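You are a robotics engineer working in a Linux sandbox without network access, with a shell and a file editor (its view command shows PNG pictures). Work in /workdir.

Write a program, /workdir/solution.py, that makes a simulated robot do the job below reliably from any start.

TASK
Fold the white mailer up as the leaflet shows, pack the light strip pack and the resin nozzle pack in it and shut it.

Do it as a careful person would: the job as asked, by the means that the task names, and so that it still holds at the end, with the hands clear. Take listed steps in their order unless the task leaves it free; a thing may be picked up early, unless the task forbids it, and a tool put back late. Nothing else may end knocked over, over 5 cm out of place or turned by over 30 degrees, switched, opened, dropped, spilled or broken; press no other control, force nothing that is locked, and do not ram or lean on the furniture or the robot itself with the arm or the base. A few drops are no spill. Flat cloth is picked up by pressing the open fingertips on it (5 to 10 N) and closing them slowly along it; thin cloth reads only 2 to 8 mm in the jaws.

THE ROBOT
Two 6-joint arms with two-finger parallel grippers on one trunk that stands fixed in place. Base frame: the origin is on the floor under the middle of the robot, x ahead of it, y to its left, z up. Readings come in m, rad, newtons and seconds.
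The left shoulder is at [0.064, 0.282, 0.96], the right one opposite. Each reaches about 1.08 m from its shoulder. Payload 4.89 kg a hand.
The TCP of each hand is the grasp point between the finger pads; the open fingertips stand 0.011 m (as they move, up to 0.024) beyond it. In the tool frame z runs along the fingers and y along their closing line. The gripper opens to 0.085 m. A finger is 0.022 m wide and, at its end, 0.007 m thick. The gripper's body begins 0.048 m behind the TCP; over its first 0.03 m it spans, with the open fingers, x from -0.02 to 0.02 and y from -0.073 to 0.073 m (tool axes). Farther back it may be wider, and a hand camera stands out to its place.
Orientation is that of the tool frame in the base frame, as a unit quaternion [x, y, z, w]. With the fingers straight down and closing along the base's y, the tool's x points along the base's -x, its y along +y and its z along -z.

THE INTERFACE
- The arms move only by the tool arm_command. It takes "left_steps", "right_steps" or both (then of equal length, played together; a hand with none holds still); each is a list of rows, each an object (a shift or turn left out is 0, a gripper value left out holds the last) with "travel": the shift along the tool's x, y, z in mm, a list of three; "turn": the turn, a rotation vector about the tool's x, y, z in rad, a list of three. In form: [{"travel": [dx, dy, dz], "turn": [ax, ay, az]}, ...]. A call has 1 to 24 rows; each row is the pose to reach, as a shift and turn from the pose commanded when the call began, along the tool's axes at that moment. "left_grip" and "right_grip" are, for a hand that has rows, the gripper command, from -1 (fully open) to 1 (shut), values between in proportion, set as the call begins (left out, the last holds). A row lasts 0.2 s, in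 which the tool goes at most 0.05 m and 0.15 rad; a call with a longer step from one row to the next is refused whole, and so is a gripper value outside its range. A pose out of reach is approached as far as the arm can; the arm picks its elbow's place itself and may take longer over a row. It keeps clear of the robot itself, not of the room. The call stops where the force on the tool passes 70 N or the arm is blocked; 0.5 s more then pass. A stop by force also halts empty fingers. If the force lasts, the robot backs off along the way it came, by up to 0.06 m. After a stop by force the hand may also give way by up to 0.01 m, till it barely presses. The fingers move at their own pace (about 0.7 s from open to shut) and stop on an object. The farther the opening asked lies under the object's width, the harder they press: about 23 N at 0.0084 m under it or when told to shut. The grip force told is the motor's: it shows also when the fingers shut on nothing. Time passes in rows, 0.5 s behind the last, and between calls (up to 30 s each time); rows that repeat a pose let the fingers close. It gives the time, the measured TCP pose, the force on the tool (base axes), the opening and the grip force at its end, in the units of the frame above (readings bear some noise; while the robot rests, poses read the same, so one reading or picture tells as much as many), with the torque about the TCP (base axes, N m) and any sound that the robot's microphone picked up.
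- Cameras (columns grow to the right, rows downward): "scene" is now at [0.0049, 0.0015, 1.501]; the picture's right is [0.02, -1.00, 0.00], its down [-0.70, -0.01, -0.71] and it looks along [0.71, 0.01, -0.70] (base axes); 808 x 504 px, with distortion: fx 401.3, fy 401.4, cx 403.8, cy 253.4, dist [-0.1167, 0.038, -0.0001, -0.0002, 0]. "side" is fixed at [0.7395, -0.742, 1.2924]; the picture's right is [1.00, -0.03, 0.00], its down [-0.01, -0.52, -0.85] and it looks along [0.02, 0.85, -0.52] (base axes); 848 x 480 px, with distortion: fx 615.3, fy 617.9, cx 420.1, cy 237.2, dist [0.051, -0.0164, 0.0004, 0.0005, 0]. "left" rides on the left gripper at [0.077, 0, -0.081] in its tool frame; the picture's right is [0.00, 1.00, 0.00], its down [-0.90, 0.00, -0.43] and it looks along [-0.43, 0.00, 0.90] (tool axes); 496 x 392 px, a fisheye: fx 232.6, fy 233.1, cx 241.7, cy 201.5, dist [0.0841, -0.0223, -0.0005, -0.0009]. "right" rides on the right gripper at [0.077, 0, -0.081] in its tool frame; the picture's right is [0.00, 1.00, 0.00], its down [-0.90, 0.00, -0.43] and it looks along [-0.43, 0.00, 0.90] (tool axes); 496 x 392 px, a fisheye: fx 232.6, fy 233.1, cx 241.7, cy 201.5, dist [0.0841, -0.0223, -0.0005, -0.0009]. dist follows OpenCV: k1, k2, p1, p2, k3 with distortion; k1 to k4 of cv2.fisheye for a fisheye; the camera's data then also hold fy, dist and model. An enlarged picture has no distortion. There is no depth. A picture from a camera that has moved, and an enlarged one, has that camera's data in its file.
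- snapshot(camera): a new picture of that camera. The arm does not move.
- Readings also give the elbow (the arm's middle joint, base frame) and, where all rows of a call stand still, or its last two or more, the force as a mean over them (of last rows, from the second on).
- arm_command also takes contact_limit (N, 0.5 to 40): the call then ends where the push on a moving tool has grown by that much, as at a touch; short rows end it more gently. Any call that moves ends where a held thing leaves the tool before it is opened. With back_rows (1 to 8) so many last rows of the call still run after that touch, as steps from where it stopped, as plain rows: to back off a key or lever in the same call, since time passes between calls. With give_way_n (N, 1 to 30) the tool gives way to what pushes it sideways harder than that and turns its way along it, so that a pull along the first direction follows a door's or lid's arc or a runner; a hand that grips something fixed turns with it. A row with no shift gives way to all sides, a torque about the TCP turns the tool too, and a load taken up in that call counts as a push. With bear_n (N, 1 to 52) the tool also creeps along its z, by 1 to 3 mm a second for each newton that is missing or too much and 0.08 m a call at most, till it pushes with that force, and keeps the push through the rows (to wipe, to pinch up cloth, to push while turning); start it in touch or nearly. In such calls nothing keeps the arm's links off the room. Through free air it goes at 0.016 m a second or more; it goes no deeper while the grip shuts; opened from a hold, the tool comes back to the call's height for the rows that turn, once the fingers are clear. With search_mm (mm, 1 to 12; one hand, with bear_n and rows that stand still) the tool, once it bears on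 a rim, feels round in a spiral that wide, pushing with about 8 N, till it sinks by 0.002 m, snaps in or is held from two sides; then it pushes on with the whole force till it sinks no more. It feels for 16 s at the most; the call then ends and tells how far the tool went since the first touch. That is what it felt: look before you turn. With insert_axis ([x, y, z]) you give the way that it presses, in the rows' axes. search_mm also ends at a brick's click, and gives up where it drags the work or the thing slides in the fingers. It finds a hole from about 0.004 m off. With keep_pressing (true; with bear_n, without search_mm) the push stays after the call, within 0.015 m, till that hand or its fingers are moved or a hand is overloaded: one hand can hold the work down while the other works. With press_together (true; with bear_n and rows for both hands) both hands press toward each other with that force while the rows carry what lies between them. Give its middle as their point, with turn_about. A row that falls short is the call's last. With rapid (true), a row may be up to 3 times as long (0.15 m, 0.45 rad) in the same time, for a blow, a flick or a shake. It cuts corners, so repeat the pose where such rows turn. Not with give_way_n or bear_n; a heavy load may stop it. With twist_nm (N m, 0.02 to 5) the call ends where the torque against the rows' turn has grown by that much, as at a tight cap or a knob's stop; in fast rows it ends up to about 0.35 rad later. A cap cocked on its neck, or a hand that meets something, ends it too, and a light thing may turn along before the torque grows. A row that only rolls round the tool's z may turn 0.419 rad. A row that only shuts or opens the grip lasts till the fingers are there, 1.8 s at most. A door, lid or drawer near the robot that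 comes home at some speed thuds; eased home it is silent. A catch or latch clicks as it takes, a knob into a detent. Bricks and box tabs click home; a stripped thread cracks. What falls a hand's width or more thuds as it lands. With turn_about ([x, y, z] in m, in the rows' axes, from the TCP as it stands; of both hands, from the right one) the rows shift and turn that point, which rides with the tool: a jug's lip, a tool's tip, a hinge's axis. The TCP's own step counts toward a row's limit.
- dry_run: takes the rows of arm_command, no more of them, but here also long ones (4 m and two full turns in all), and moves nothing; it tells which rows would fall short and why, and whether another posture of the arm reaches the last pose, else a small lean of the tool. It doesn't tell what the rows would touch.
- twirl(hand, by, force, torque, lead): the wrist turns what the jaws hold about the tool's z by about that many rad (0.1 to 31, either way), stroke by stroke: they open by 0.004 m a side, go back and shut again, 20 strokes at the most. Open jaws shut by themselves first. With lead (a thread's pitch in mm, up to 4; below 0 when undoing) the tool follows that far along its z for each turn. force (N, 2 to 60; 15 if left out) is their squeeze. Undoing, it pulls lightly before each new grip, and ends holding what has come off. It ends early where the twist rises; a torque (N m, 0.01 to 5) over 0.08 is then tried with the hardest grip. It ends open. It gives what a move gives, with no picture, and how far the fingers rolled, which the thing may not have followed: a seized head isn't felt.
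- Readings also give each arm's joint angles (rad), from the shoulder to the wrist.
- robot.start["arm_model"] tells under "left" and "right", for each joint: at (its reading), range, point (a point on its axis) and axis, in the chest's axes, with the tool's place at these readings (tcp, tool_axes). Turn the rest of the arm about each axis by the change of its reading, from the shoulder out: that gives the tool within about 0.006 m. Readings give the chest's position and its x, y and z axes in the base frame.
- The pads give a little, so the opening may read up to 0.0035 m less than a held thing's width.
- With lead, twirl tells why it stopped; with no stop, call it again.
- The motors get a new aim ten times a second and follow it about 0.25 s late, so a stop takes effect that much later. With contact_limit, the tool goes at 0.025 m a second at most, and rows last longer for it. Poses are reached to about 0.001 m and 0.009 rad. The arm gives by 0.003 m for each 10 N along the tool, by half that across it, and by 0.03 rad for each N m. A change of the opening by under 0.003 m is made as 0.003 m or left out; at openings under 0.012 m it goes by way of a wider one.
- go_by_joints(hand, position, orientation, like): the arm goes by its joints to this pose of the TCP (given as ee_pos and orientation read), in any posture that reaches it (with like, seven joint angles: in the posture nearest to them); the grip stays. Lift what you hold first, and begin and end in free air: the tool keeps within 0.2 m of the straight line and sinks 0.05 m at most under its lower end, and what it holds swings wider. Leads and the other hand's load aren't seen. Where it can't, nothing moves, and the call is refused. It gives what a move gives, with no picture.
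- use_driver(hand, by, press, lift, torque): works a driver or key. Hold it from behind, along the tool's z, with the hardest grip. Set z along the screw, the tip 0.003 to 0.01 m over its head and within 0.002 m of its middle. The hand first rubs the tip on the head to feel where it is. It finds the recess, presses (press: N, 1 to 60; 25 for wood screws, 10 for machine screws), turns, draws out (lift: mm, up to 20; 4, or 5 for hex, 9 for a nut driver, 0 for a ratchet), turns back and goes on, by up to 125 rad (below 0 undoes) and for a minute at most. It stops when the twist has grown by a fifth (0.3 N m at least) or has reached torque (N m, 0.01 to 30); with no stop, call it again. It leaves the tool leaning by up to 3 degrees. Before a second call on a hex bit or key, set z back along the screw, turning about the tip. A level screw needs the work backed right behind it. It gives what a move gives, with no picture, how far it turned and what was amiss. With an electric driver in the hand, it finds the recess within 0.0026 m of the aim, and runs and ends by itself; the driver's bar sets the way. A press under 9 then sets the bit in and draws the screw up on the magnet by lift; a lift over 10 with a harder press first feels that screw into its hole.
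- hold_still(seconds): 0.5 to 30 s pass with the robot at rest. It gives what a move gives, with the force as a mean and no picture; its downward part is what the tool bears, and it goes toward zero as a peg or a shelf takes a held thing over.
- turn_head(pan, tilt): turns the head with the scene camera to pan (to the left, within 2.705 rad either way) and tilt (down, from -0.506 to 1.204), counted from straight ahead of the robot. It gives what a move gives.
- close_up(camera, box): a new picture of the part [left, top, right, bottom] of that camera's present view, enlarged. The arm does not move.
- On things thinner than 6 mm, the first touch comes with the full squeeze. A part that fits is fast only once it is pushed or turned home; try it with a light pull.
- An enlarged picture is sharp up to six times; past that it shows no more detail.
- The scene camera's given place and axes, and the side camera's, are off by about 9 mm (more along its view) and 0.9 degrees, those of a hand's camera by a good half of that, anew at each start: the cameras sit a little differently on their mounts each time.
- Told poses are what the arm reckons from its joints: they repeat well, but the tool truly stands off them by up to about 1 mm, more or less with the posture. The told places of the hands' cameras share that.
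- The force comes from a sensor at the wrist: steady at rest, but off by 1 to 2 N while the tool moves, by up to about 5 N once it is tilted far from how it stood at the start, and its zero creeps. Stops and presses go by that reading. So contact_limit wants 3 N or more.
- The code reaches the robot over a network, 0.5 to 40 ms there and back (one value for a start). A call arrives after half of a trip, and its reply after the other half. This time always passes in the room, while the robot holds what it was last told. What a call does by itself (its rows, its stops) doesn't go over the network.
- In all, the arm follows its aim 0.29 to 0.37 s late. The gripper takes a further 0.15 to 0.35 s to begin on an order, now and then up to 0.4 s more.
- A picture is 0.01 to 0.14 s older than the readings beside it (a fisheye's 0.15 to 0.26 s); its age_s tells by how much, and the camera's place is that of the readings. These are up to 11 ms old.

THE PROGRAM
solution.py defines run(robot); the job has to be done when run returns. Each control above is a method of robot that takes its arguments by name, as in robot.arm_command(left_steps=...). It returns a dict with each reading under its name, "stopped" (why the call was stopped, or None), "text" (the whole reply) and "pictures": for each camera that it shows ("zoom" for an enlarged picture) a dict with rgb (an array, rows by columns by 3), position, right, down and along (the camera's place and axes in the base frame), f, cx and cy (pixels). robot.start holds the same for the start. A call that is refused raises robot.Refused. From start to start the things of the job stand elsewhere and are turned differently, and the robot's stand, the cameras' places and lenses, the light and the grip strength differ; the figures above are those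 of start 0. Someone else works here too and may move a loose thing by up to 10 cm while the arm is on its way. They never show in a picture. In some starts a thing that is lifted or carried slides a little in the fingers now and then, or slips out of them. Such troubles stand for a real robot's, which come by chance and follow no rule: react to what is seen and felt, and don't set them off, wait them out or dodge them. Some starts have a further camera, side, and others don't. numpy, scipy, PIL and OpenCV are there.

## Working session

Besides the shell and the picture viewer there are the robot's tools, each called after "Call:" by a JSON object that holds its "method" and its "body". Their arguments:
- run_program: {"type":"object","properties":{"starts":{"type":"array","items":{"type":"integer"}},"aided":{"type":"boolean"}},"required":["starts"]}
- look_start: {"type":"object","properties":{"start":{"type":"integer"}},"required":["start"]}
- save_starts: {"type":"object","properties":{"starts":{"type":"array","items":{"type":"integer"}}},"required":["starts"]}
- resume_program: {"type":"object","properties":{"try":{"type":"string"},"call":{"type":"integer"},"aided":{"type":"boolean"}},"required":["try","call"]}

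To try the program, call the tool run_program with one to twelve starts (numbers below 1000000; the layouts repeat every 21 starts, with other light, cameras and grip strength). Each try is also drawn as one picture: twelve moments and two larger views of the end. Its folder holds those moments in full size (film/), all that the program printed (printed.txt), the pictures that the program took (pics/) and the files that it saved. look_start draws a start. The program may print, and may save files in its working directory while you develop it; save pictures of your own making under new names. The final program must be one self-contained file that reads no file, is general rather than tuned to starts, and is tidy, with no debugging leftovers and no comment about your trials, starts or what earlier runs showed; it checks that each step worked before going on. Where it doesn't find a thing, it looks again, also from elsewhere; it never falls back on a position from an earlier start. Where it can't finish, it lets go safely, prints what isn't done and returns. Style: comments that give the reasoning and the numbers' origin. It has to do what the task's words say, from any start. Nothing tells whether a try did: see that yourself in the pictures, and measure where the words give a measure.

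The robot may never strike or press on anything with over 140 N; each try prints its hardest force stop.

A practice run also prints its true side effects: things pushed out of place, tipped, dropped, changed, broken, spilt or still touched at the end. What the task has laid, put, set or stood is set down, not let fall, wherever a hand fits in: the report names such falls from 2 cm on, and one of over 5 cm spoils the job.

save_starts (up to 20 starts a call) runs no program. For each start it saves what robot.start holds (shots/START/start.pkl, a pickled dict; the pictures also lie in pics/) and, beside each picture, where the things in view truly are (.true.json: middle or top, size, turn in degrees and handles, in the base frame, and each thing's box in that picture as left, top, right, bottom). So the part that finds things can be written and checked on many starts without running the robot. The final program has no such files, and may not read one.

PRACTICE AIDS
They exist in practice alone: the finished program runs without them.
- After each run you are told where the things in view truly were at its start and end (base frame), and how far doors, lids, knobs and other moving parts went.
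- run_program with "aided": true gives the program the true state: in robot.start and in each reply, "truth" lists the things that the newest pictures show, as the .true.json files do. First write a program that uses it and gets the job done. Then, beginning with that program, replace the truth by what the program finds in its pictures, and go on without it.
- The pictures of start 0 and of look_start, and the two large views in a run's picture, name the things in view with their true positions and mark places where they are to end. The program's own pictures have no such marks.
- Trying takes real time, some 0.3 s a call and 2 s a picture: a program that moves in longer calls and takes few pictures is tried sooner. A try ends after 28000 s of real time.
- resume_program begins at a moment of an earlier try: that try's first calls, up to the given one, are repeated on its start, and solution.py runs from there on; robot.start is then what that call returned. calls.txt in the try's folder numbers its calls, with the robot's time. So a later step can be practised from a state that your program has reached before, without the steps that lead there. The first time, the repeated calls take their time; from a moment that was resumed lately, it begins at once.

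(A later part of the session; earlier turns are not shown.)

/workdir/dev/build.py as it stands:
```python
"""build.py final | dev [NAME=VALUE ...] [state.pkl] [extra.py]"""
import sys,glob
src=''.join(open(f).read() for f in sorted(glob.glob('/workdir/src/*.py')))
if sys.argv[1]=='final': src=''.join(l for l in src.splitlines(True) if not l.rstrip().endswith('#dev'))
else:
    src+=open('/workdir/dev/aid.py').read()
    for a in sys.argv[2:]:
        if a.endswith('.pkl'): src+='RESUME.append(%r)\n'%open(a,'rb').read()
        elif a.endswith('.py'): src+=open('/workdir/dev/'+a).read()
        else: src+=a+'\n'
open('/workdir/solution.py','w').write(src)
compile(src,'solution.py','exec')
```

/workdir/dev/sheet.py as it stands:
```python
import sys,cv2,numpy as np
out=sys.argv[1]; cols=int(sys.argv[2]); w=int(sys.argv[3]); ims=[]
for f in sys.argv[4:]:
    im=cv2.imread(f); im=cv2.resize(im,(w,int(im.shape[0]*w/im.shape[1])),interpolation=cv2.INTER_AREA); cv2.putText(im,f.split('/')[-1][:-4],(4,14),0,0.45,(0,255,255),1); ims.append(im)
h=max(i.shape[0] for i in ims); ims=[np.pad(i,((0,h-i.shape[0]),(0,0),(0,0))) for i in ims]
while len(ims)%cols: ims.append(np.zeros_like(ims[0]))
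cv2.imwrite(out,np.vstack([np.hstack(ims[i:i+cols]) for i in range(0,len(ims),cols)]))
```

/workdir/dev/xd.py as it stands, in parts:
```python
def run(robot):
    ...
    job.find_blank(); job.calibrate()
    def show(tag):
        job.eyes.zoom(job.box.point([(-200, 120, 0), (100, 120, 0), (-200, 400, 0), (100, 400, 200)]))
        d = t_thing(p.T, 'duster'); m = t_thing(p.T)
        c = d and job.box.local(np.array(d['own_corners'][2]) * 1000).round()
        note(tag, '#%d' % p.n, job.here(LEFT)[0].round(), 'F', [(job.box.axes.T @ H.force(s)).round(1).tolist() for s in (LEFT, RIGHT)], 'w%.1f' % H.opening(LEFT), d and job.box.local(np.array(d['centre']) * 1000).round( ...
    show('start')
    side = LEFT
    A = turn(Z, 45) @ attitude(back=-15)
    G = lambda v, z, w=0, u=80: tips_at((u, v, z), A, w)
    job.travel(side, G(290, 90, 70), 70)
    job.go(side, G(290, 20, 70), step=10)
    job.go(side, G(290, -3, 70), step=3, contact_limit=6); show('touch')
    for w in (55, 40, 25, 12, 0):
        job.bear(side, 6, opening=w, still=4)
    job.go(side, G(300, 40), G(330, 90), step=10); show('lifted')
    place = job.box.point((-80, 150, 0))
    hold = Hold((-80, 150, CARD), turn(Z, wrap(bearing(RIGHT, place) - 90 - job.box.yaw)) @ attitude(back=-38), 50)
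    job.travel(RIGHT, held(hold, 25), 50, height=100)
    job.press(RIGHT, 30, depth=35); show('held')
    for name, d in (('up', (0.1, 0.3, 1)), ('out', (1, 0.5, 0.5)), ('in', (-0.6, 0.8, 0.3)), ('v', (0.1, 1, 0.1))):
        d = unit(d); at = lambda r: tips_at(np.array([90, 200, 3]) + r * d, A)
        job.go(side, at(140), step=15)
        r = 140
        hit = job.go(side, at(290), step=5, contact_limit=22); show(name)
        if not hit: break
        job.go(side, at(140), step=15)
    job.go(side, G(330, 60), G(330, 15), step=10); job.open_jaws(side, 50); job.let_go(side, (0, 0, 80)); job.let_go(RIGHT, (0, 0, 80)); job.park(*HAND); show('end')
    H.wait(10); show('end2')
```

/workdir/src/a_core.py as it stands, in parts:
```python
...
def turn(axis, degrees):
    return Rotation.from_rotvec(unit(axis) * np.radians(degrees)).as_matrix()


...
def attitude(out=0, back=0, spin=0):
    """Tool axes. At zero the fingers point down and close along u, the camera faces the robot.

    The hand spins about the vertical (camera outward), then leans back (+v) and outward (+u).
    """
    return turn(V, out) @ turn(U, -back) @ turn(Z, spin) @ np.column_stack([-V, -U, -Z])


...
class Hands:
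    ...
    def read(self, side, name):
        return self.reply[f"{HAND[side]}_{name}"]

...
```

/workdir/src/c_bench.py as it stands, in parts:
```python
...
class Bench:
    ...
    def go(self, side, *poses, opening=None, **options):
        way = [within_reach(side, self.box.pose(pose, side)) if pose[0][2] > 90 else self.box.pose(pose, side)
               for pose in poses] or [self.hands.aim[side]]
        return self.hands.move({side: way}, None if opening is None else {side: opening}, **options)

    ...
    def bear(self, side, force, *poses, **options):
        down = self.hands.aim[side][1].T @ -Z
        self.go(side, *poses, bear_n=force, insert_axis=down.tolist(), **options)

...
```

Call:
{"method": "run_program", "body": {"starts": [9], "aided": true}}

```text
start 9: the program ran to its end; ended at 112 s after 52 calls; force stops 0; side effects: none; picture: runs/083_start9/film.png
truly, at the start (base frame, m): white mailer middle [0.765, 0.146, 0.733], turned -25.0 degrees; light strip pack middle [0.693, -0.212, 0.738], turned -21.0 degrees; white mailer inside top [0.767, 0.149, 0.735], turned -25.0 degrees; resin nozzle pack middle [0.712, -0.092, 0.738], turned -15.0 degrees; white mailer left wall top middle [0.629, 0.21, 0.733], turned to -0.2 degrees (shut 90.0, open 0.0); white mailer left inner wall middle [0.599, 0.223, 0.733], turned to -0.1 degrees (shut 90.0, open 0.0); white mailer left outer wall middle [0.658, 0.196, 0.733], turned to -1.1 degrees (shut 90.0, open 0.0); white mailer left back ear middle [0.702, 0.266, 0.735], turned to 0.0 degrees (shut 90.0, open 0.0); white mailer left front ear middle [0.632, 0.118, 0.733], turned to -0.0 degrees (shut 90.0, open 0.0); white mailer left lid wing middle [0.746,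 0.338, 0.738], turned to 0.1 degrees (shut 90.0, open 0.0); white mailer back wall middle [0.801, 0.222, 0.734], turned to 1.1 degrees (shut 90.0, open 0.0); white mailer front wall middle [0.73, 0.071, 0.732], turned to 0.3 degrees (shut 90.0, open 0.0); white mailer lid middle [0.835, 0.296, 0.738], turned to 0.8 degrees (shut 90.0, open 0.0); white mailer tuck flap middle [0.868, 0.366, 0.741], turned to 0.1 degrees (shut 90.0, open 0.0); white mailer right back ear middle [0.898, 0.174, 0.734], turned to -0.0 degrees (shut 90.0, open 0.0); white mailer right outer wall middle [0.872, 0.096, 0.732], turned to 0.6 degrees (shut 90.0, open 0.0)
truly, at the end (base frame, m): white mailer middle [0.765, 0.149, 0.733], turned -25.0 degrees; light strip pack middle [0.693, -0.212, 0.738], turned -21.0 degrees; white mailer inside top [0.766, 0.153, 0.734], turned -25.0 degrees; resin nozzle pack middle [0.712, -0.092, 0.738], turned -15.0 degrees; water bottle middle [0.36, -0.7, 0.976], turned 180.0 degrees; water bottle cap middle [0.36, -0.7, 1.051], turned 180.0 degrees; rinsing glass middle [0.36, -0.84, 0.938], turned 180.0 degrees; white paint jar middle [0.48, -0.71, 0.69], turned -105.0 degrees; blue polish bottle middle [0.67, 0.725, 0.767], turned -90.0 degrees; paint drawer middle [0.32, -0.757, 0.698], slid to 0.0 (shut 0.0, open 0.33); duster middle [0.809, 0.452, 0.749], its own corners [[0.78, 0.517, 0.733], [0.885, 0.507, 0.733], [0.756, 0.363, 0.735], [0.727, 0.354, 0.738]], 28% lying open; white mailer left lid wing middle [0.746, 0.341, 0.736], turned to -1.2 degrees (shut 90.0, open 0.0); white mailer left inner wall middle [0.599, 0.227, 0.734], turned to -0.1 degrees (shut 90.0, open 0.0); white mailer left back ear middle [0.701, 0.27, 0.734],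 turned to 0.6 degrees (shut 90.0, open 0.0); white mailer left wall top middle [0.628, 0.213, 0.734], turned to -0.2 degrees (shut 90.0, open 0.0)
truly, parts that move: white mailer left wall top turns from 90 (shut) to 0 (open) degrees: -0.2 at the start, -0.2 to -0.2 on the way, -0.2 at the end; white mailer left inner wall turns from 90 (shut) to 0 (open) degrees: -0.1 at the start, -0.1 to -0.1 on the way, -0.1 at the end; white mailer left outer wall turns from 90 (shut) to 0 (open) degrees: -1.1 at the start, -1.1 to 0 on the way, 0 at the end; white mailer left back ear turns from 90 (shut) to 0 (open) degrees: 0 at the start, 0 to 0.6 on the way, 0.6 at the end; white mailer left front ear turns from 90 (shut) to 0 (open) degrees: -0 at the start, -0 to -0 on the way, -0 at the end; white mailer left lid wing turns from 90 (shut) to 0 (open) degrees: 0.1 at the start, -3.2 to 0.9 on the way, -1.2 at the end; white mailer back wall turns from 90 (shut) to 0 (open) degrees: 1.1 at the start, -0.3 to 1.1 on the way, 0.1 at the end; white mailer front wall turns from 90 (shut) to 0 (open) degrees: 0.3 at the start, 0.3 to 0.5 on the way, 0.5 at the end
```

```bash
cd /workdir/runs/083_start9 && cat full.log | cut -c1-220; cd pics; python3 /workdir/dev/sheet.py /tmp/s.png 4 400 $(ls *zoom.png | tail -8)
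```

```text
  look #17 0.93 moved [0 0] 0.0 | box [ 8 11  3] 0 t1  | 
  calibrated [766.3 146.3 731.4 335.2] [0.47, -0.31, -0.64, 1.29, 2.62, 12.0, -1.04, 0.47, -1.41, -3.79, -22.0, 5.05] ['0.85', '0.88', '0.91', '0.92']  box [-1 -1  2] -0 t1 
start #18 [413. 244. 259.] F [[-0.1, -0.4, 0.3], [-0.5, 0.9, -0.6]] w85.3 [-81. 309.  19.] [-83. 203.   2.] ([-1.0, -1.0, 2.0], -25.0) 0.1
touch #22 [ 83. 287.  27.] F [[-0.2, 0.8, 3.4], [-0.3, 0.9, 0.0]] w70.7 [-82. 310.  16.] [-82. 202.   2.] ([-2.0, -1.0, 5.0], -26.0) 0.9
lifted #29 [ 84. 326. 113.] F [[1.0, 0.7, -0.5], [-0.4, 0.7, -0.1]] w2.3 [-82. 319.  25.] [-83. 206.   2.] ([-3.0, 2.0, 4.0], -25.0) 0.9
  felt 738.9 w52
held #34 [ 84. 326. 113.] F [[0.4, 0.6, 0.2], [-4.4, -8.5, 23.0]] w2.3 [-83. 318.  26.] [-83. 206.   2.] ([-3.0, 2.0, 1.0], -25.0) -2.7
up #39 [122. 279. 303.] F [[0.3, 1.1, 0.0], [-5.2, -8.7, 29.4]] w0.0 [-87. 292.  19.] [-100.  193.    3.] ([-2.0, 2.0, 2.0], -25.0) -2.4
end #50 [413. 244. 259.] F [[-0.1, 0.0, 0.6], [-0.3, 0.6, 0.2]] w49.9 [-89. 296.  18.] [-100.  193.    4.] ([-2.0, 2.0, 2.0], -25.0) -1.2
end2 #52 [413. 244. 259.] F [[0.3, 0.3, 0.3], [0.0, 0.8, 0.2]] w49.9 [-89. 296.  18.] [-100.  193.    4.] ([-2.0, 2.0, 2.0], -25.0) -1.2
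```

View /tmp/s.png

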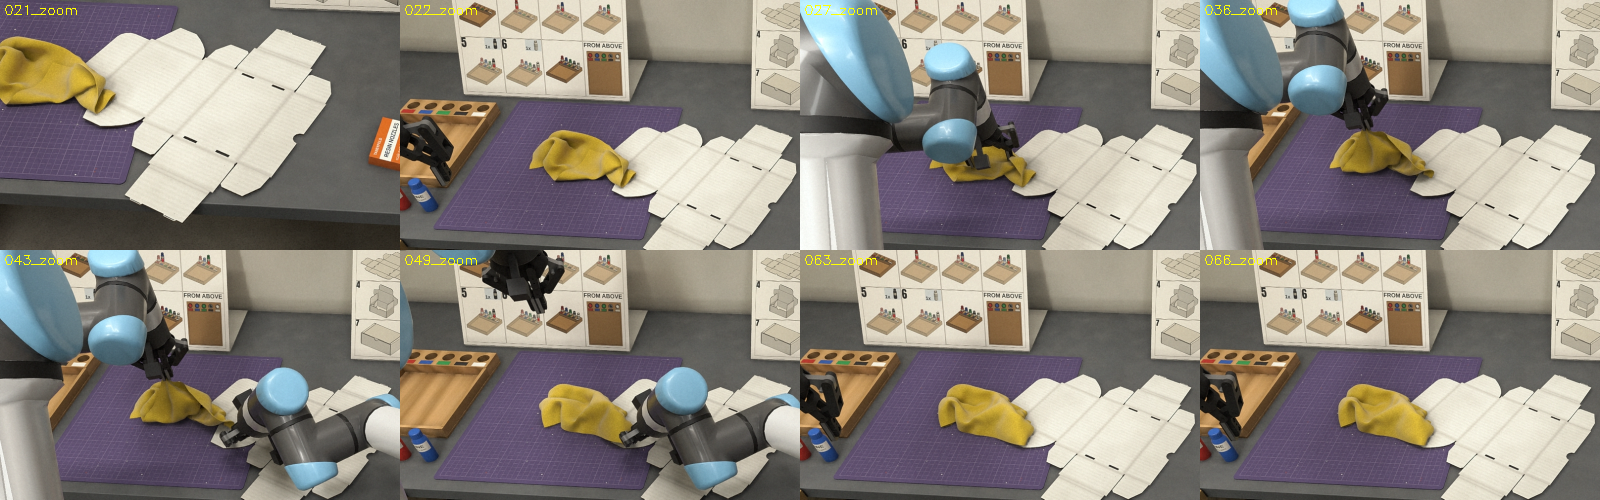

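```bash
cd /workdir && python3 - <<'EOF'
p='dev/xd.py'; s=open(p).read()
s=s.replace("A = turn(Z, 45) @ attitude(back=-15)","A = turn(Z, 25) @ attitude(back=-5)")
s=s.replace("G(290, 90, 70), 70)","G(290, 90, 85), 85)").replace("G(290, 20, 70)","G(290, 20, 85)").replace("G(290, -3, 70)","G(290, -3, 85)").replace("(55, 40, 25, 12, 0)","(70, 55, 40, 25, 12, 0)").replace("job.bear(side, 6,","job.bear(side, 8,")
s=s.replace("(('up', (0.1, 0.3, 1)), ('out', (1, 0.5, 0.5)), ('in', (-0.6, 0.8, 0.3)), ('v', (0.1, 1, 0.1)))","(('out', (1, 0.6, 0.1)), ('outup', (1, 0.4, 0.7)), ('up', (0.1, 0.3, 1)), ('in', (-0.6, 0.8, 0.3)), ('v', (0.1, 1, 0.1)))")
s=s.replace("hit = job.go(side, at(290), step=5, contact_limit=22); show(name)\n        if not hit: break","""for lim in (5, 6, 7):
            hit = job.go(side, at(270), step=4, contact_limit=lim); show(name)
            if not hit: break
        if not hit: break""")
s=s.replace("job.go(side, G(300, 40), G(330, 90), step=10)","job.go(side, G(300, 30), G(340, 40), step=10)")
open(p,'w').write(s)
EOF
python3 dev/build.py dev xd.py
```

```text
(no output)
```

Call:
{"method": "run_program", "body": {"starts": [9], "aided": true}}

```text
start 9: the program ran to its end; ended at 129 s after 65 calls; force stops 0; side effects: pk cloth was pushed out of place; picture: runs/084_start9/film.png
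truly, at the start (base frame, m): white mailer middle [0.765, 0.146, 0.733], turned -25.0 degrees; light strip pack middle [0.693, -0.212, 0.738], turned -21.0 degrees; white mailer inside top [0.767, 0.149, 0.735], turned -25.0 degrees; resin nozzle pack middle [0.712, -0.092, 0.738], turned -15.0 degrees; white mailer left wall top middle [0.629, 0.21, 0.733], turned to -0.2 degrees (shut 90.0, open 0.0); white mailer left inner wall middle [0.599, 0.223, 0.733], turned to -0.1 degrees (shut 90.0, open 0.0); white mailer left outer wall middle [0.658, 0.196, 0.733], turned to -1.1 degrees (shut 90.0, open 0.0); white mailer left back ear middle [0.702, 0.266, 0.735], turned to 0.0 degrees (shut 90.0, open 0.0); white mailer left front ear middle [0.632, 0.118, 0.733], turned to -0.0 degrees (shut 90.0, open 0.0); white mailer left lid wing middle [0.746, 0.338, 0.738], turned to 0.1 degrees (shut 90.0, open 0.0); white mailer back wall middle [0.801, 0.222, 0.734], turned to 1.1 degrees (shut 90.0, open 0.0); white mailer front wall middle [0.73, 0.071, 0.732], turned to 0.3 degrees (shut 90.0, open 0.0); white mailer lid middle [0.835, 0.296, 0.738], turned to 0.8 degrees (shut 90.0, open 0.0); white mailer tuck flap middle [0.868, 0.366, 0.741], turned to 0.1 degrees (shut 90.0, open 0.0); white mailer right back ear middle [0.898, 0.174, 0.734], turned to -0.0 degrees (shut 90.0, open 0.0); white mailer right outer wall middle [0.872, 0.096, 0.732], turned to 0.6 degrees (shut 90.0, open 0.0)
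truly, at the end (base frame, m): white mailer middle [0.843, 0.268, 0.734], turned 17.0 degrees; light strip pack middle [0.693, -0.212, 0.738], turned -21.0 degrees; white mailer inside top [0.842, 0.272, 0.735], turned 17.0 degrees; resin nozzle pack middle [0.712, -0.092, 0.738], turned -15.0 degrees; water bottle middle [0.36, -0.7, 0.976], turned 180.0 degrees; water bottle cap middle [0.36, -0.7, 1.051], turned 180.0 degrees; rinsing glass middle [0.36, -0.84, 0.938], turned 180.0 degrees; blue polish bottle middle [0.67, 0.725, 0.767], turned -90.0 degrees; white paint jar middle [0.48, -0.71, 0.69], turned -105.0 degrees; white mailer left lid wing middle [0.701, 0.399, 0.737], turned to 0.1 degrees (shut 90.0, open 0.0); duster middle [0.781, 0.511, 0.753], its own corners [[0.694, 0.522, 0.739], [0.708, 0.613, 0.733], [0.708, 0.445, 0.736], [0.849, 0.495, 0.771]], 31% lying open; white mailer tuck flap middle [0.773, 0.502, 0.742], turned to -0.6 degrees (shut 90.0, open 0.0); paint drawer middle [0.32, -0.757, 0.698], slid to 0.0 (shut 0.0, open 0.33); white mailer left back ear middle [0.715, 0.316, 0.734], turned to 0.0 degrees (shut 90.0, open 0.0); white mailer lid middle [0.795, 0.427, 0.737], turned to 3.9 degrees (shut 90.0, open 0.0); white mailer left inner wall middle [0.667, 0.216, 0.735], turned to -0.1 degrees (shut 90.0, open 0.0)
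truly, parts that move: white mailer left wall top turns from 90 (shut) to 0 (open) degrees: -0.2 at the start, -0.2 to -0.2 on the way, -0.2 at the end; white mailer left inner wall turns from 90 (shut) to 0 (open) degrees: -0.1 at the start, -0.1 to -0.1 on the way, -0.1 at the end; white mailer left outer wall turns from 90 (shut) to 0 (open) degrees: -1.1 at the start, -1.1 to 6.9 on the way, 0.8 at the end; white mailer left back ear turns from 90 (shut) to 0 (open) degrees: 0 at the start, -0.4 to 6.7 on the way, 0 at the end; white mailer left front ear turns from 90 (shut) to 0 (open) degrees: -0 at the start, -0 to 3.3 on the way, 1.3 at the end; white mailer left lid wing turns from 90 (shut) to 0 (open) degrees: 0.1 at the start, -0.7 to 0.7 on the way, 0.1 at the end; white mailer back wall turns from 90 (shut) to 0 (open) degrees: 1.1 at the start, -0.6 to 1.1 on the way, -0 at the end; white mailer front wall turns from 90 (shut) to 0 (open) degrees: 0.3 at the start, 0.3 to 0.3 on the way, 0.3 at the end
```

```bash
cd /workdir/runs/084_start9 && cat full.log | cut -c1-220; cd pics; python3 /workdir/dev/sheet.py /tmp/s.png 4 400 $(ls *zoom.png | tail -8)
```

```text
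  look #17 0.93 moved [0 0] 0.0 | box [ 8 11  3] 0 t1  | 
  calibrated [766.3 145.9 732.1 335.3] [0.51, -0.26, -0.68, 1.01, 2.87, 11.38, -1.06, 0.44, -1.47, -2.84, -22.81, 4.68] ['0.85', '0.87', '0.92', '0.92']  box [-1  0  1] -0 t1 
start #18 [413. 245. 258.] F [[-0.6, 0.1, 0.4], [-0.4, 0.7, -0.3]] w85.3 [-81. 310.  18.] [-83. 203.   1.] ([-1.0, -0.0, 1.0], -25.0) 0.1
touch #22 [ 80. 289.  18.] F [[-0.2, -0.5, 2.9], [0.1, 0.5, 0.4]] w85.5 [-81. 310.  16.] [-83. 203.   1.] ([-2.0, -1.0, 5.0], -25.0) 0.7
lifted #31 [ 81. 338.  64.] F [[-0.4, -0.1, 0.7], [-0.9, 0.3, 0.4]] w6.8 [-88. 349.  31.] [-89. 263.   5.] ([-2.0, 63.0, 5.0], -23.0) 0.7
  felt 738.2 w52
held #36 [ 81. 338.  64.] F [[0.2, 0.1, 0.1], [-3.7, -7.3, 23.2]] w6.8 [-88. 348.  30.] [-91. 264.   1.] ([-2.0, 64.0, 2.0], -23.0) 0.7
out #39 [225. 279.  40.] F [[5.8, 1.0, 0.7], [-4.7, -9.4, 30.9]] w3.1 [-162.  310.   17.] [-93. 264.   1.] ([-1.0, 64.0, 2.0], -22.0) 0.5
out #41 [254. 296.  43.] F [[6.9, -0.2, 0.9], [-4.8, -0.8, 28.6]] w3.1 [-185.  319.   16.] [-116.  267.    4.] ([5.0, 81.0, 2.0], -13.0) -0.7
out #43 [311. 330.  49.] F [[7.0, -3.2, 0.9], [-7.8, -0.8, 28.0]] w3.6 [-240.  333.   16.] [-174.  250.    3.] ([19.0, 138.0, 2.0], 14.0) -0.7
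outup #48 [287. 276. 164.] F [[4.7, -0.2, -3.5], [-8.7, -1.5, 29.9]] w2.9 [-260.  291.   78.] [-172.  249.   25.] ([19.0, 139.0, 4.0], 14.0) -0.7
outup #50 [295. 280. 170.] F [[6.1, -0.3, -3.5], [-8.5, -2.0, 30.0]] w3.1 [-269.  291.   82.] [-177.  243.   29.] ([18.0, 143.0, 9.0], 16.0) -0.6
outup #52 [301. 282. 174.] F [[9.9, -1.1, -6.2], [-9.3, -5.2, 31.0]] w3.1 [-271.  292.   85.] [-178.  242.   32.] ([18.0, 143.0, 12.0], 17.0) -0.6
end #63 [413. 245. 258.] F [[-0.2, 0.2, 0.4], [-0.2, 0.8, -0.5]] w50.4 [-139.  338.   21.] [-178.  247.    4.] ([19.0, 143.0, 2.0], 17.0) 0.1
end2 #65 [413. 245. 258.] F [[-0.0, 0.3, 0.7], [0.1, 1.0, -0.1]] w50.4 [-139.  338.   21.] [-178.  247.    4.] ([19.0, 143.0, 2.0], 17.0) 0.1
```

View /tmp/s.png

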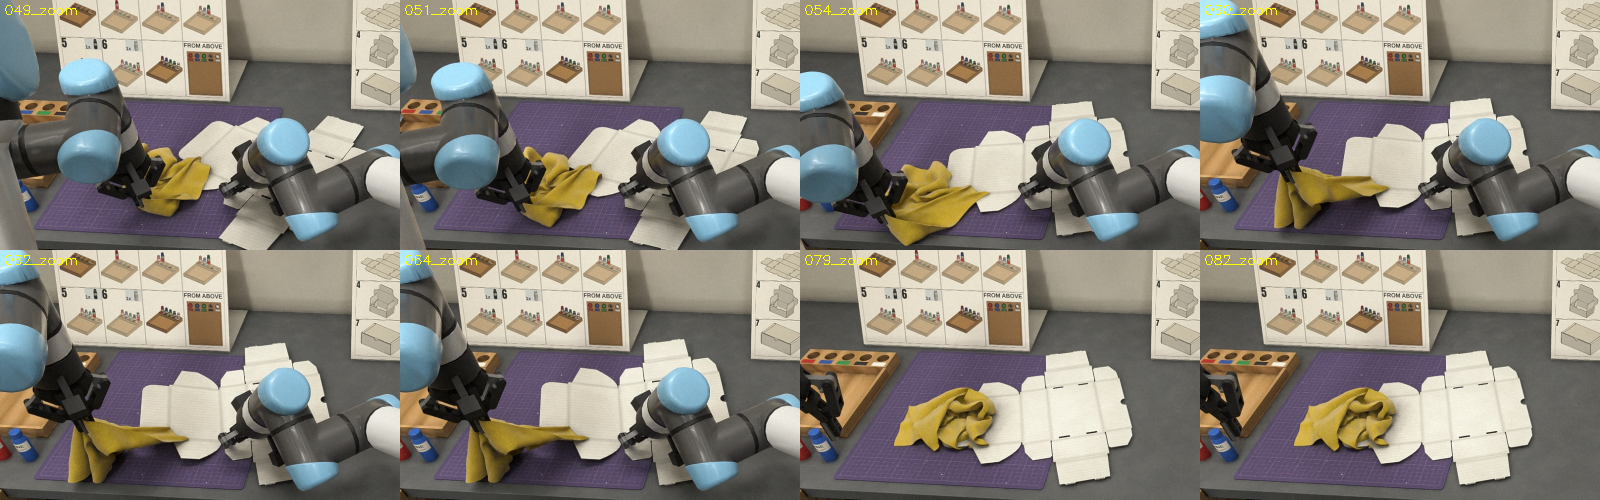

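```bash
cd /workdir && ls && wc -l src/* && ls runs | tail -20
```

```text
dev
pics
runs
shots
solution.py
src
start0
  279 src/a_core.py
  496 src/b_vision.py
  567 src/c_bench.py
  586 src/d_job.py
 1928 total
075_start0
075_start11
075_start19
075_start20
075_start3
075_start41
077_start0
077_start11
077_start20
077_start41
078_start41
079_start41
080_start20
080_start41
080_start62
080_start9
081_start9
082_start9
083_start9
084_start9
```

```bash
cd /workdir && cat src/a_core.py
```

```text
import re
from collections import namedtuple
from contextlib import suppress
from functools import partial
from itertools import product

import cv2
import numpy as np
from scipy.optimize import least_squares
from scipy.spatial import cKDTree
from scipy.spatial.transform import Rotation

U, V, Z = np.eye(3)
RIGHT, LEFT = 1, -1
HAND = {RIGHT: "right", LEFT: "left"}
CARD = 2.8


class Trouble(Exception):
    """A step did not work and cannot be put right."""


def unit(v):
    return np.asarray(v, float) / (np.linalg.norm(v) + 1e-12)


def turn(axis, degrees):
    return Rotation.from_rotvec(unit(axis) * np.radians(degrees)).as_matrix()


def rotvec(matrix):
    return Rotation.from_matrix(matrix).as_rotvec()


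def cos_sin(degrees):
    return np.cos(np.radians(degrees)), np.sin(np.radians(degrees))


def wrap(degrees, period=360):
    return (degrees + period / 2) % period - period / 2


def shifted(pose, shift):
    return pose[0] + shift, pose[1]


def between(a, b, t):
    """The pose a fraction t of the way from pose a to pose b."""
    swing = Rotation.from_rotvec(rotvec(a[1].T @ b[1]) * t).as_matrix()
    return a[0] + (b[0] - a[0]) * t, a[1] @ swing


class Frame:
    """A frame lying on the table: origin in base mm, yaw of its u axis in degrees."""

    def __init__(self, origin, yaw):
        self.origin = np.array(origin, float)
        self.yaw = yaw
        self.axes = turn(Z, yaw)

    def point(self, local):
        return self.origin + np.asarray(local, float) @ self.axes.T

    def local(self, point):
        return (np.asarray(point, float) - self.origin) @ self.axes

    def near(self, other, mm, degrees):
        return np.linalg.norm((self.origin - other.origin)[:2]) < mm and abs(wrap(self.yaw - other.yaw)) < degrees

    def pose(self, local, side):
        """Poses are written for the right hand; the left hand gets their mirror image."""
        mirror = np.diag([side, 1, 1])
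        return self.point(mirror @ local[0]), self.axes @ mirror @ local[1] @ np.diag([1, side, 1])

    def local_pose(self, pose, side):
        mirror = np.diag([side, 1, 1])
        return mirror @ self.local(pose[0]), mirror @ self.axes.T @ pose[1] @ np.diag([1, side, 1])


def attitude(out=0, back=0, spin=0):
    """Tool axes. At zero the fingers point down and close along u, the camera faces the robot.

    The hand spins about the vertical (camera outward), then leans back (+v) and outward (+u).
    """
    return turn(V, out) @ turn(U, -back) @ turn(Z, spin) @ np.column_stack([-V, -U, -Z])


def tip_depth(opening):
    """How far the fingertips stand beyond the TCP; they swing on 57.5 mm links."""
    return np.sqrt(57.5 ** 2 - (opening / 2 - 5.6) ** 2) - 33.2


def tips_at(point, axes, opening=0, across=0):
    """The pose that puts the fingertips' middle (or a point `across` from it) at `point`."""
    return np.asarray(point, float) - axes @ [0, across, tip_depth(opening)], axes


def fingertip(opening):
    """Corners of the pad and its backing, measured from the middle between the fingertips.

    Shut, both fingers count as one; open, only the inboard finger does the work.
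    """
    half = np.array([(i * x, opening / 2 + y, z) for i in (1, -1)
                     for x, y, z in ((11, 0, 0), (11, 6.5, 0), (7.5, 10, -6), (7.5, 12.5, -10))])
    return half if opening else np.vstack([half, half * [1, -1, 1]])


def touching(point, push, axes, opening=0):
    """The pose in which the fingertip, pushing along `push`, meets the card at `point`.

    `point` lies in the card's mid-plane. The leading corners are averaged softly, so that
    the pose does not jump where one corner takes over from another.
    """
    corners = fingertip(opening) @ axes.T
    lead = corners @ push
    weights = np.exp((lead - lead.max()) / 2)
    contact = weights @ corners / weights.sum()
    return tips_at(point - contact - push * (lead.max() - contact @ push + CARD / 2), axes, opening)


# The arms' measures are those of the robot's arm model; the links' radii are taken from its pictures.
SHOULDER = {RIGHT: np.array([60, -420, 960]), LEFT: np.array([60, 420, 960])}
UPPER_ARM, FOREARM = 423.5, 392
LINKS = np.repeat([48, 62, 42, 42, 42, 42], 8)
# dry_run tells how far the robot keeps its wrists, palms, hand cameras and fingers (TOOL) from
# its shoulders' mounts, its shoulders and its upper arms (ROOT).
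TOOL, ROOT = np.repeat([42, 37, 20, 56], [8, 8, 1, 1]), np.repeat([120, 90, 73], [4, 4, 8])

# An arm in a row of poses: the middles of balls of the radii above, the mm of stretch that it has
# left, and how far (in about the same measure) it is from its other limits.
Arm = namedtuple("Arm", "links tool root stretch limits")


def from_shoulder(side, point):
    return (point - SHOULDER[side]) * [1, 1, 0]


def bearing(side, point):
    return np.degrees(np.arctan2(*from_shoulder(side, point)[1::-1]))


def gap(a, radii_a, b, radii_b):
    """The least room between two sets of balls, in each pose."""
    return (np.linalg.norm(a[:, :, None] - b[:, None], axis=-1) - radii_a[:, None] - radii_b).min((1, 2))


def arm_shape(side, poses):
    """The arm, elbow up, for each of these poses of its hand."""
    point, axes = map(np.array, zip(*poses))
    wrist = point - 242 * axes[..., 2]
    x, y, _ = (wrist - SHOULDER[side]).T
    # The arm's plane passes 127 mm outside the wrist, whose middle link is square to the hand and 100 mm long.
    pan = np.arctan2(y, x) - side * np.arcsin(np.minimum(127 / np.hypot(x, y), 1))
    ahead = np.column_stack([np.cos(pan), np.sin(pan), 0 * pan])
    inward = side * np.cross(Z, ahead)
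    link = side * np.cross(axes[..., 2], inward)
    squareness = np.linalg.norm(link, axis=1)
    link /= squareness[:, None] + 1e-9
    bend = wrist - 100 * link
    end = bend - 127 * inward
    span = end - SHOULDER[side]
    stretch = np.linalg.norm(span, axis=1)
    lift = np.arctan2(span[:, 2], (span * ahead).sum(1)) + np.arccos(
        np.clip((UPPER_ARM ** 2 + stretch ** 2 - FOREARM ** 2) / (2 * UPPER_ARM * stretch), -1, 1))
    elbow = SHOULDER[side] + UPPER_ARM * (np.cos(lift)[:, None] * ahead + np.sin(lift)[:, None] * Z)
    links = ((SHOULDER[side] + 138 * inward, elbow + 138 * inward), (elbow, elbow + 155 * inward),
             (elbow, end), (end - 45 * inward, bend), (bend - 50 * link, wrist),
             (wrist - 50 * axes[..., 2], point - 90 * axes[..., 2]))
    balls = np.concatenate([np.linspace(a, b, 8, axis=1) for a, b in links], axis=1)
    camera, fingers = (point[:, None] + (axes @ place)[:, None] for place in ([80, 0, -95], [0, 0, -30]))
    tool = np.concatenate([balls[:, 24:32], balls[:, 40:], camera, fingers], axis=1)
    shoulder = SHOULDER[side] + 0 * inward
    root = np.concatenate([np.linspace(shoulder, b, 4, axis=1) for b in (shoulder - 150 * Z, balls[:, 0])]
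                          + [balls[:, :8]], axis=1)
    roll = np.degrees(np.arccos(np.clip(-(link * axes[..., 0]).sum(1), -1, 1)))
    forearm_pitch, link_pitch = (np.degrees(np.arctan2(way[:, 2], (way * ahead).sum(1))) for way in (end - elbow, link))
    # The ranges of the elbow and of the wrist's first and last joint, its dead point, and its meeting the own arm.
    limits = (stretch - 135, 3 * (165 - np.abs(wrap(link_pitch - forearm_pitch - 14))), 3 * (172 - roll),
              300 * (squareness - 0.15), np.hypot(x, y) - 140, gap(tool, TOOL, root, ROOT))
    return Arm(balls, tool, root, UPPER_ARM + FOREARM - 6 - stretch, np.min(limits, axis=0))


def between_arms(a, b):
    return min(gap(a.links, LINKS, b.links, LINKS).min(), gap(a.tool, TOOL, b.root, ROOT).min(),
               gap(b.tool, TOOL, a.root, ROOT).min())


def within_reach(side, pose):
    """A pose in free air, drawn toward the shoulder as far as it lies out of reach."""
    lacking = max(-arm_shape(side, [pose]).stretch[0], 0)
    return pose[0] - 1.2 * lacking * unit(from_shoulder(side, pose[0])), pose[1]


class Hands:
    """Moves both hands through poses given in the base frame (mm)."""

    def __init__(self, robot):
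        self.robot = robot
        self.reply = robot.start
        self.clicks = 0
        self.carrying = False
        self.aim = {side: self.pose(side) for side in HAND}

    def read(self, side, name):
        return self.reply[f"{HAND[side]}_{name}"]

    def pose(self, side):
        return (np.array(self.read(side, "ee_pos")) * 1000,
                Rotation.from_quat(self.read(side, "orientation")).as_matrix())

    def opening(self, side):
        return self.read(side, "grip_width") * 1000

    def force(self, side):
        return np.array(self.reply.get(f"{HAND[side]}_mean force", self.read(side, "ft_force")))

    def wait(self, seconds):
        self.reply = self.robot.hold_still(seconds=seconds)

    def call(self, rows, openings, options):
        """One arm_command. Returns why it stopped, or None."""
        arguments = dict(options)
        for side, poses in rows.items():
            origin, axes = self.aim[side]
            # While a hand bears down, the robot finds the height by itself.
            free = [1, 1, "bear_n" not in options]
            arguments[f"{HAND[side]}_steps"] = [
                {"travel": (axes.T @ ((p - origin) * free)).tolist(), "turn": rotvec(axes.T @ r).tolist()}
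                for p, r in poses]
            if side in openings:
                arguments[f"{HAND[side]}_grip"] = float(np.clip(1 - openings[side] / 42.5, -1, 1))
        try:
            self.reply = self.robot.arm_command(**arguments)
        except self.robot.Refused as refusal:
            raise Trouble(f"a move was refused ({refusal})") from refusal
        self.clicks += len(re.findall("click", "".join(re.findall("heard:.*", self.reply["text"]))))
        why = self.reply["stopped"] or ("out of reach" if "out of reach" in self.reply["text"] else None)
        for side, poses in rows.items():
            if why and "row's line" in why:
                row = int(re.search(r"row (\d+)", why).group(1))
                a, b = ([self.aim[side]] + poses)[row - 1:row + 1]
                way = b[0] - a[0]
                along = (self.pose(side)[0] - a[0]) @ way / max(way @ way, 1e-9)
                self.aim[side] = a[0] + along * way, between(a, b, np.clip(along, 0, 1))[1]
            elif why:
                self.aim[side] = self.pose(side)
            elif "bear_n" in options:
                self.aim[side] = np.r_[poses[-1][0][:2], self.pose(side)[0][2]], poses[-1][1]
            else:
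                self.aim[side] = poses[-1]
        return why

    def move(self, ways, openings=None, step=40, still=0, **options):
        """Runs the hands through their waypoints together. True if a contact_limit ended it."""
        rows = {side: [] for side in ways}
        last = {side: self.aim[side] for side in ways}
        for i in range(max(map(len, ways.values()), default=0)):
            goal = {side: way[min(i, len(way) - 1)] for side, way in ways.items()}
            count = 1 + int(max(max(np.linalg.norm(goal[side][0] - last[side][0]) / step,
                                    np.linalg.norm(rotvec(last[side][1].T @ goal[side][1])) / 0.13)
                                for side in ways))
            for side in ways:
                rows[side] += [between(last[side], goal[side], (k + 1) / count) for k in range(count)]
            last = goal
        rows = {side: poses + poses[-1:] * still for side, poses in rows.items()}
        while any(rows.values()):
            why = self.call({side: poses[:24] for side, poses in rows.items()}, openings or {}, options)
            done = 24
            if why and "as much as was asked" in why:
                return True
            if why and "left the tool" in why and not self.carrying:
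                # Letting go of card that was only pressed on is reported in this way, too.
                done = int(re.search(r"row (\d+)", why).group(1))
                rest = {side: poses[done - 1:] for side, poses in rows.items()}
                return self.move(rest, openings, step + 1, **options)
            if why:
                raise Trouble(f"a hand was stopped ({why})")
            rows = {side: poses[done:] for side, poses in rows.items()}
        return False
```

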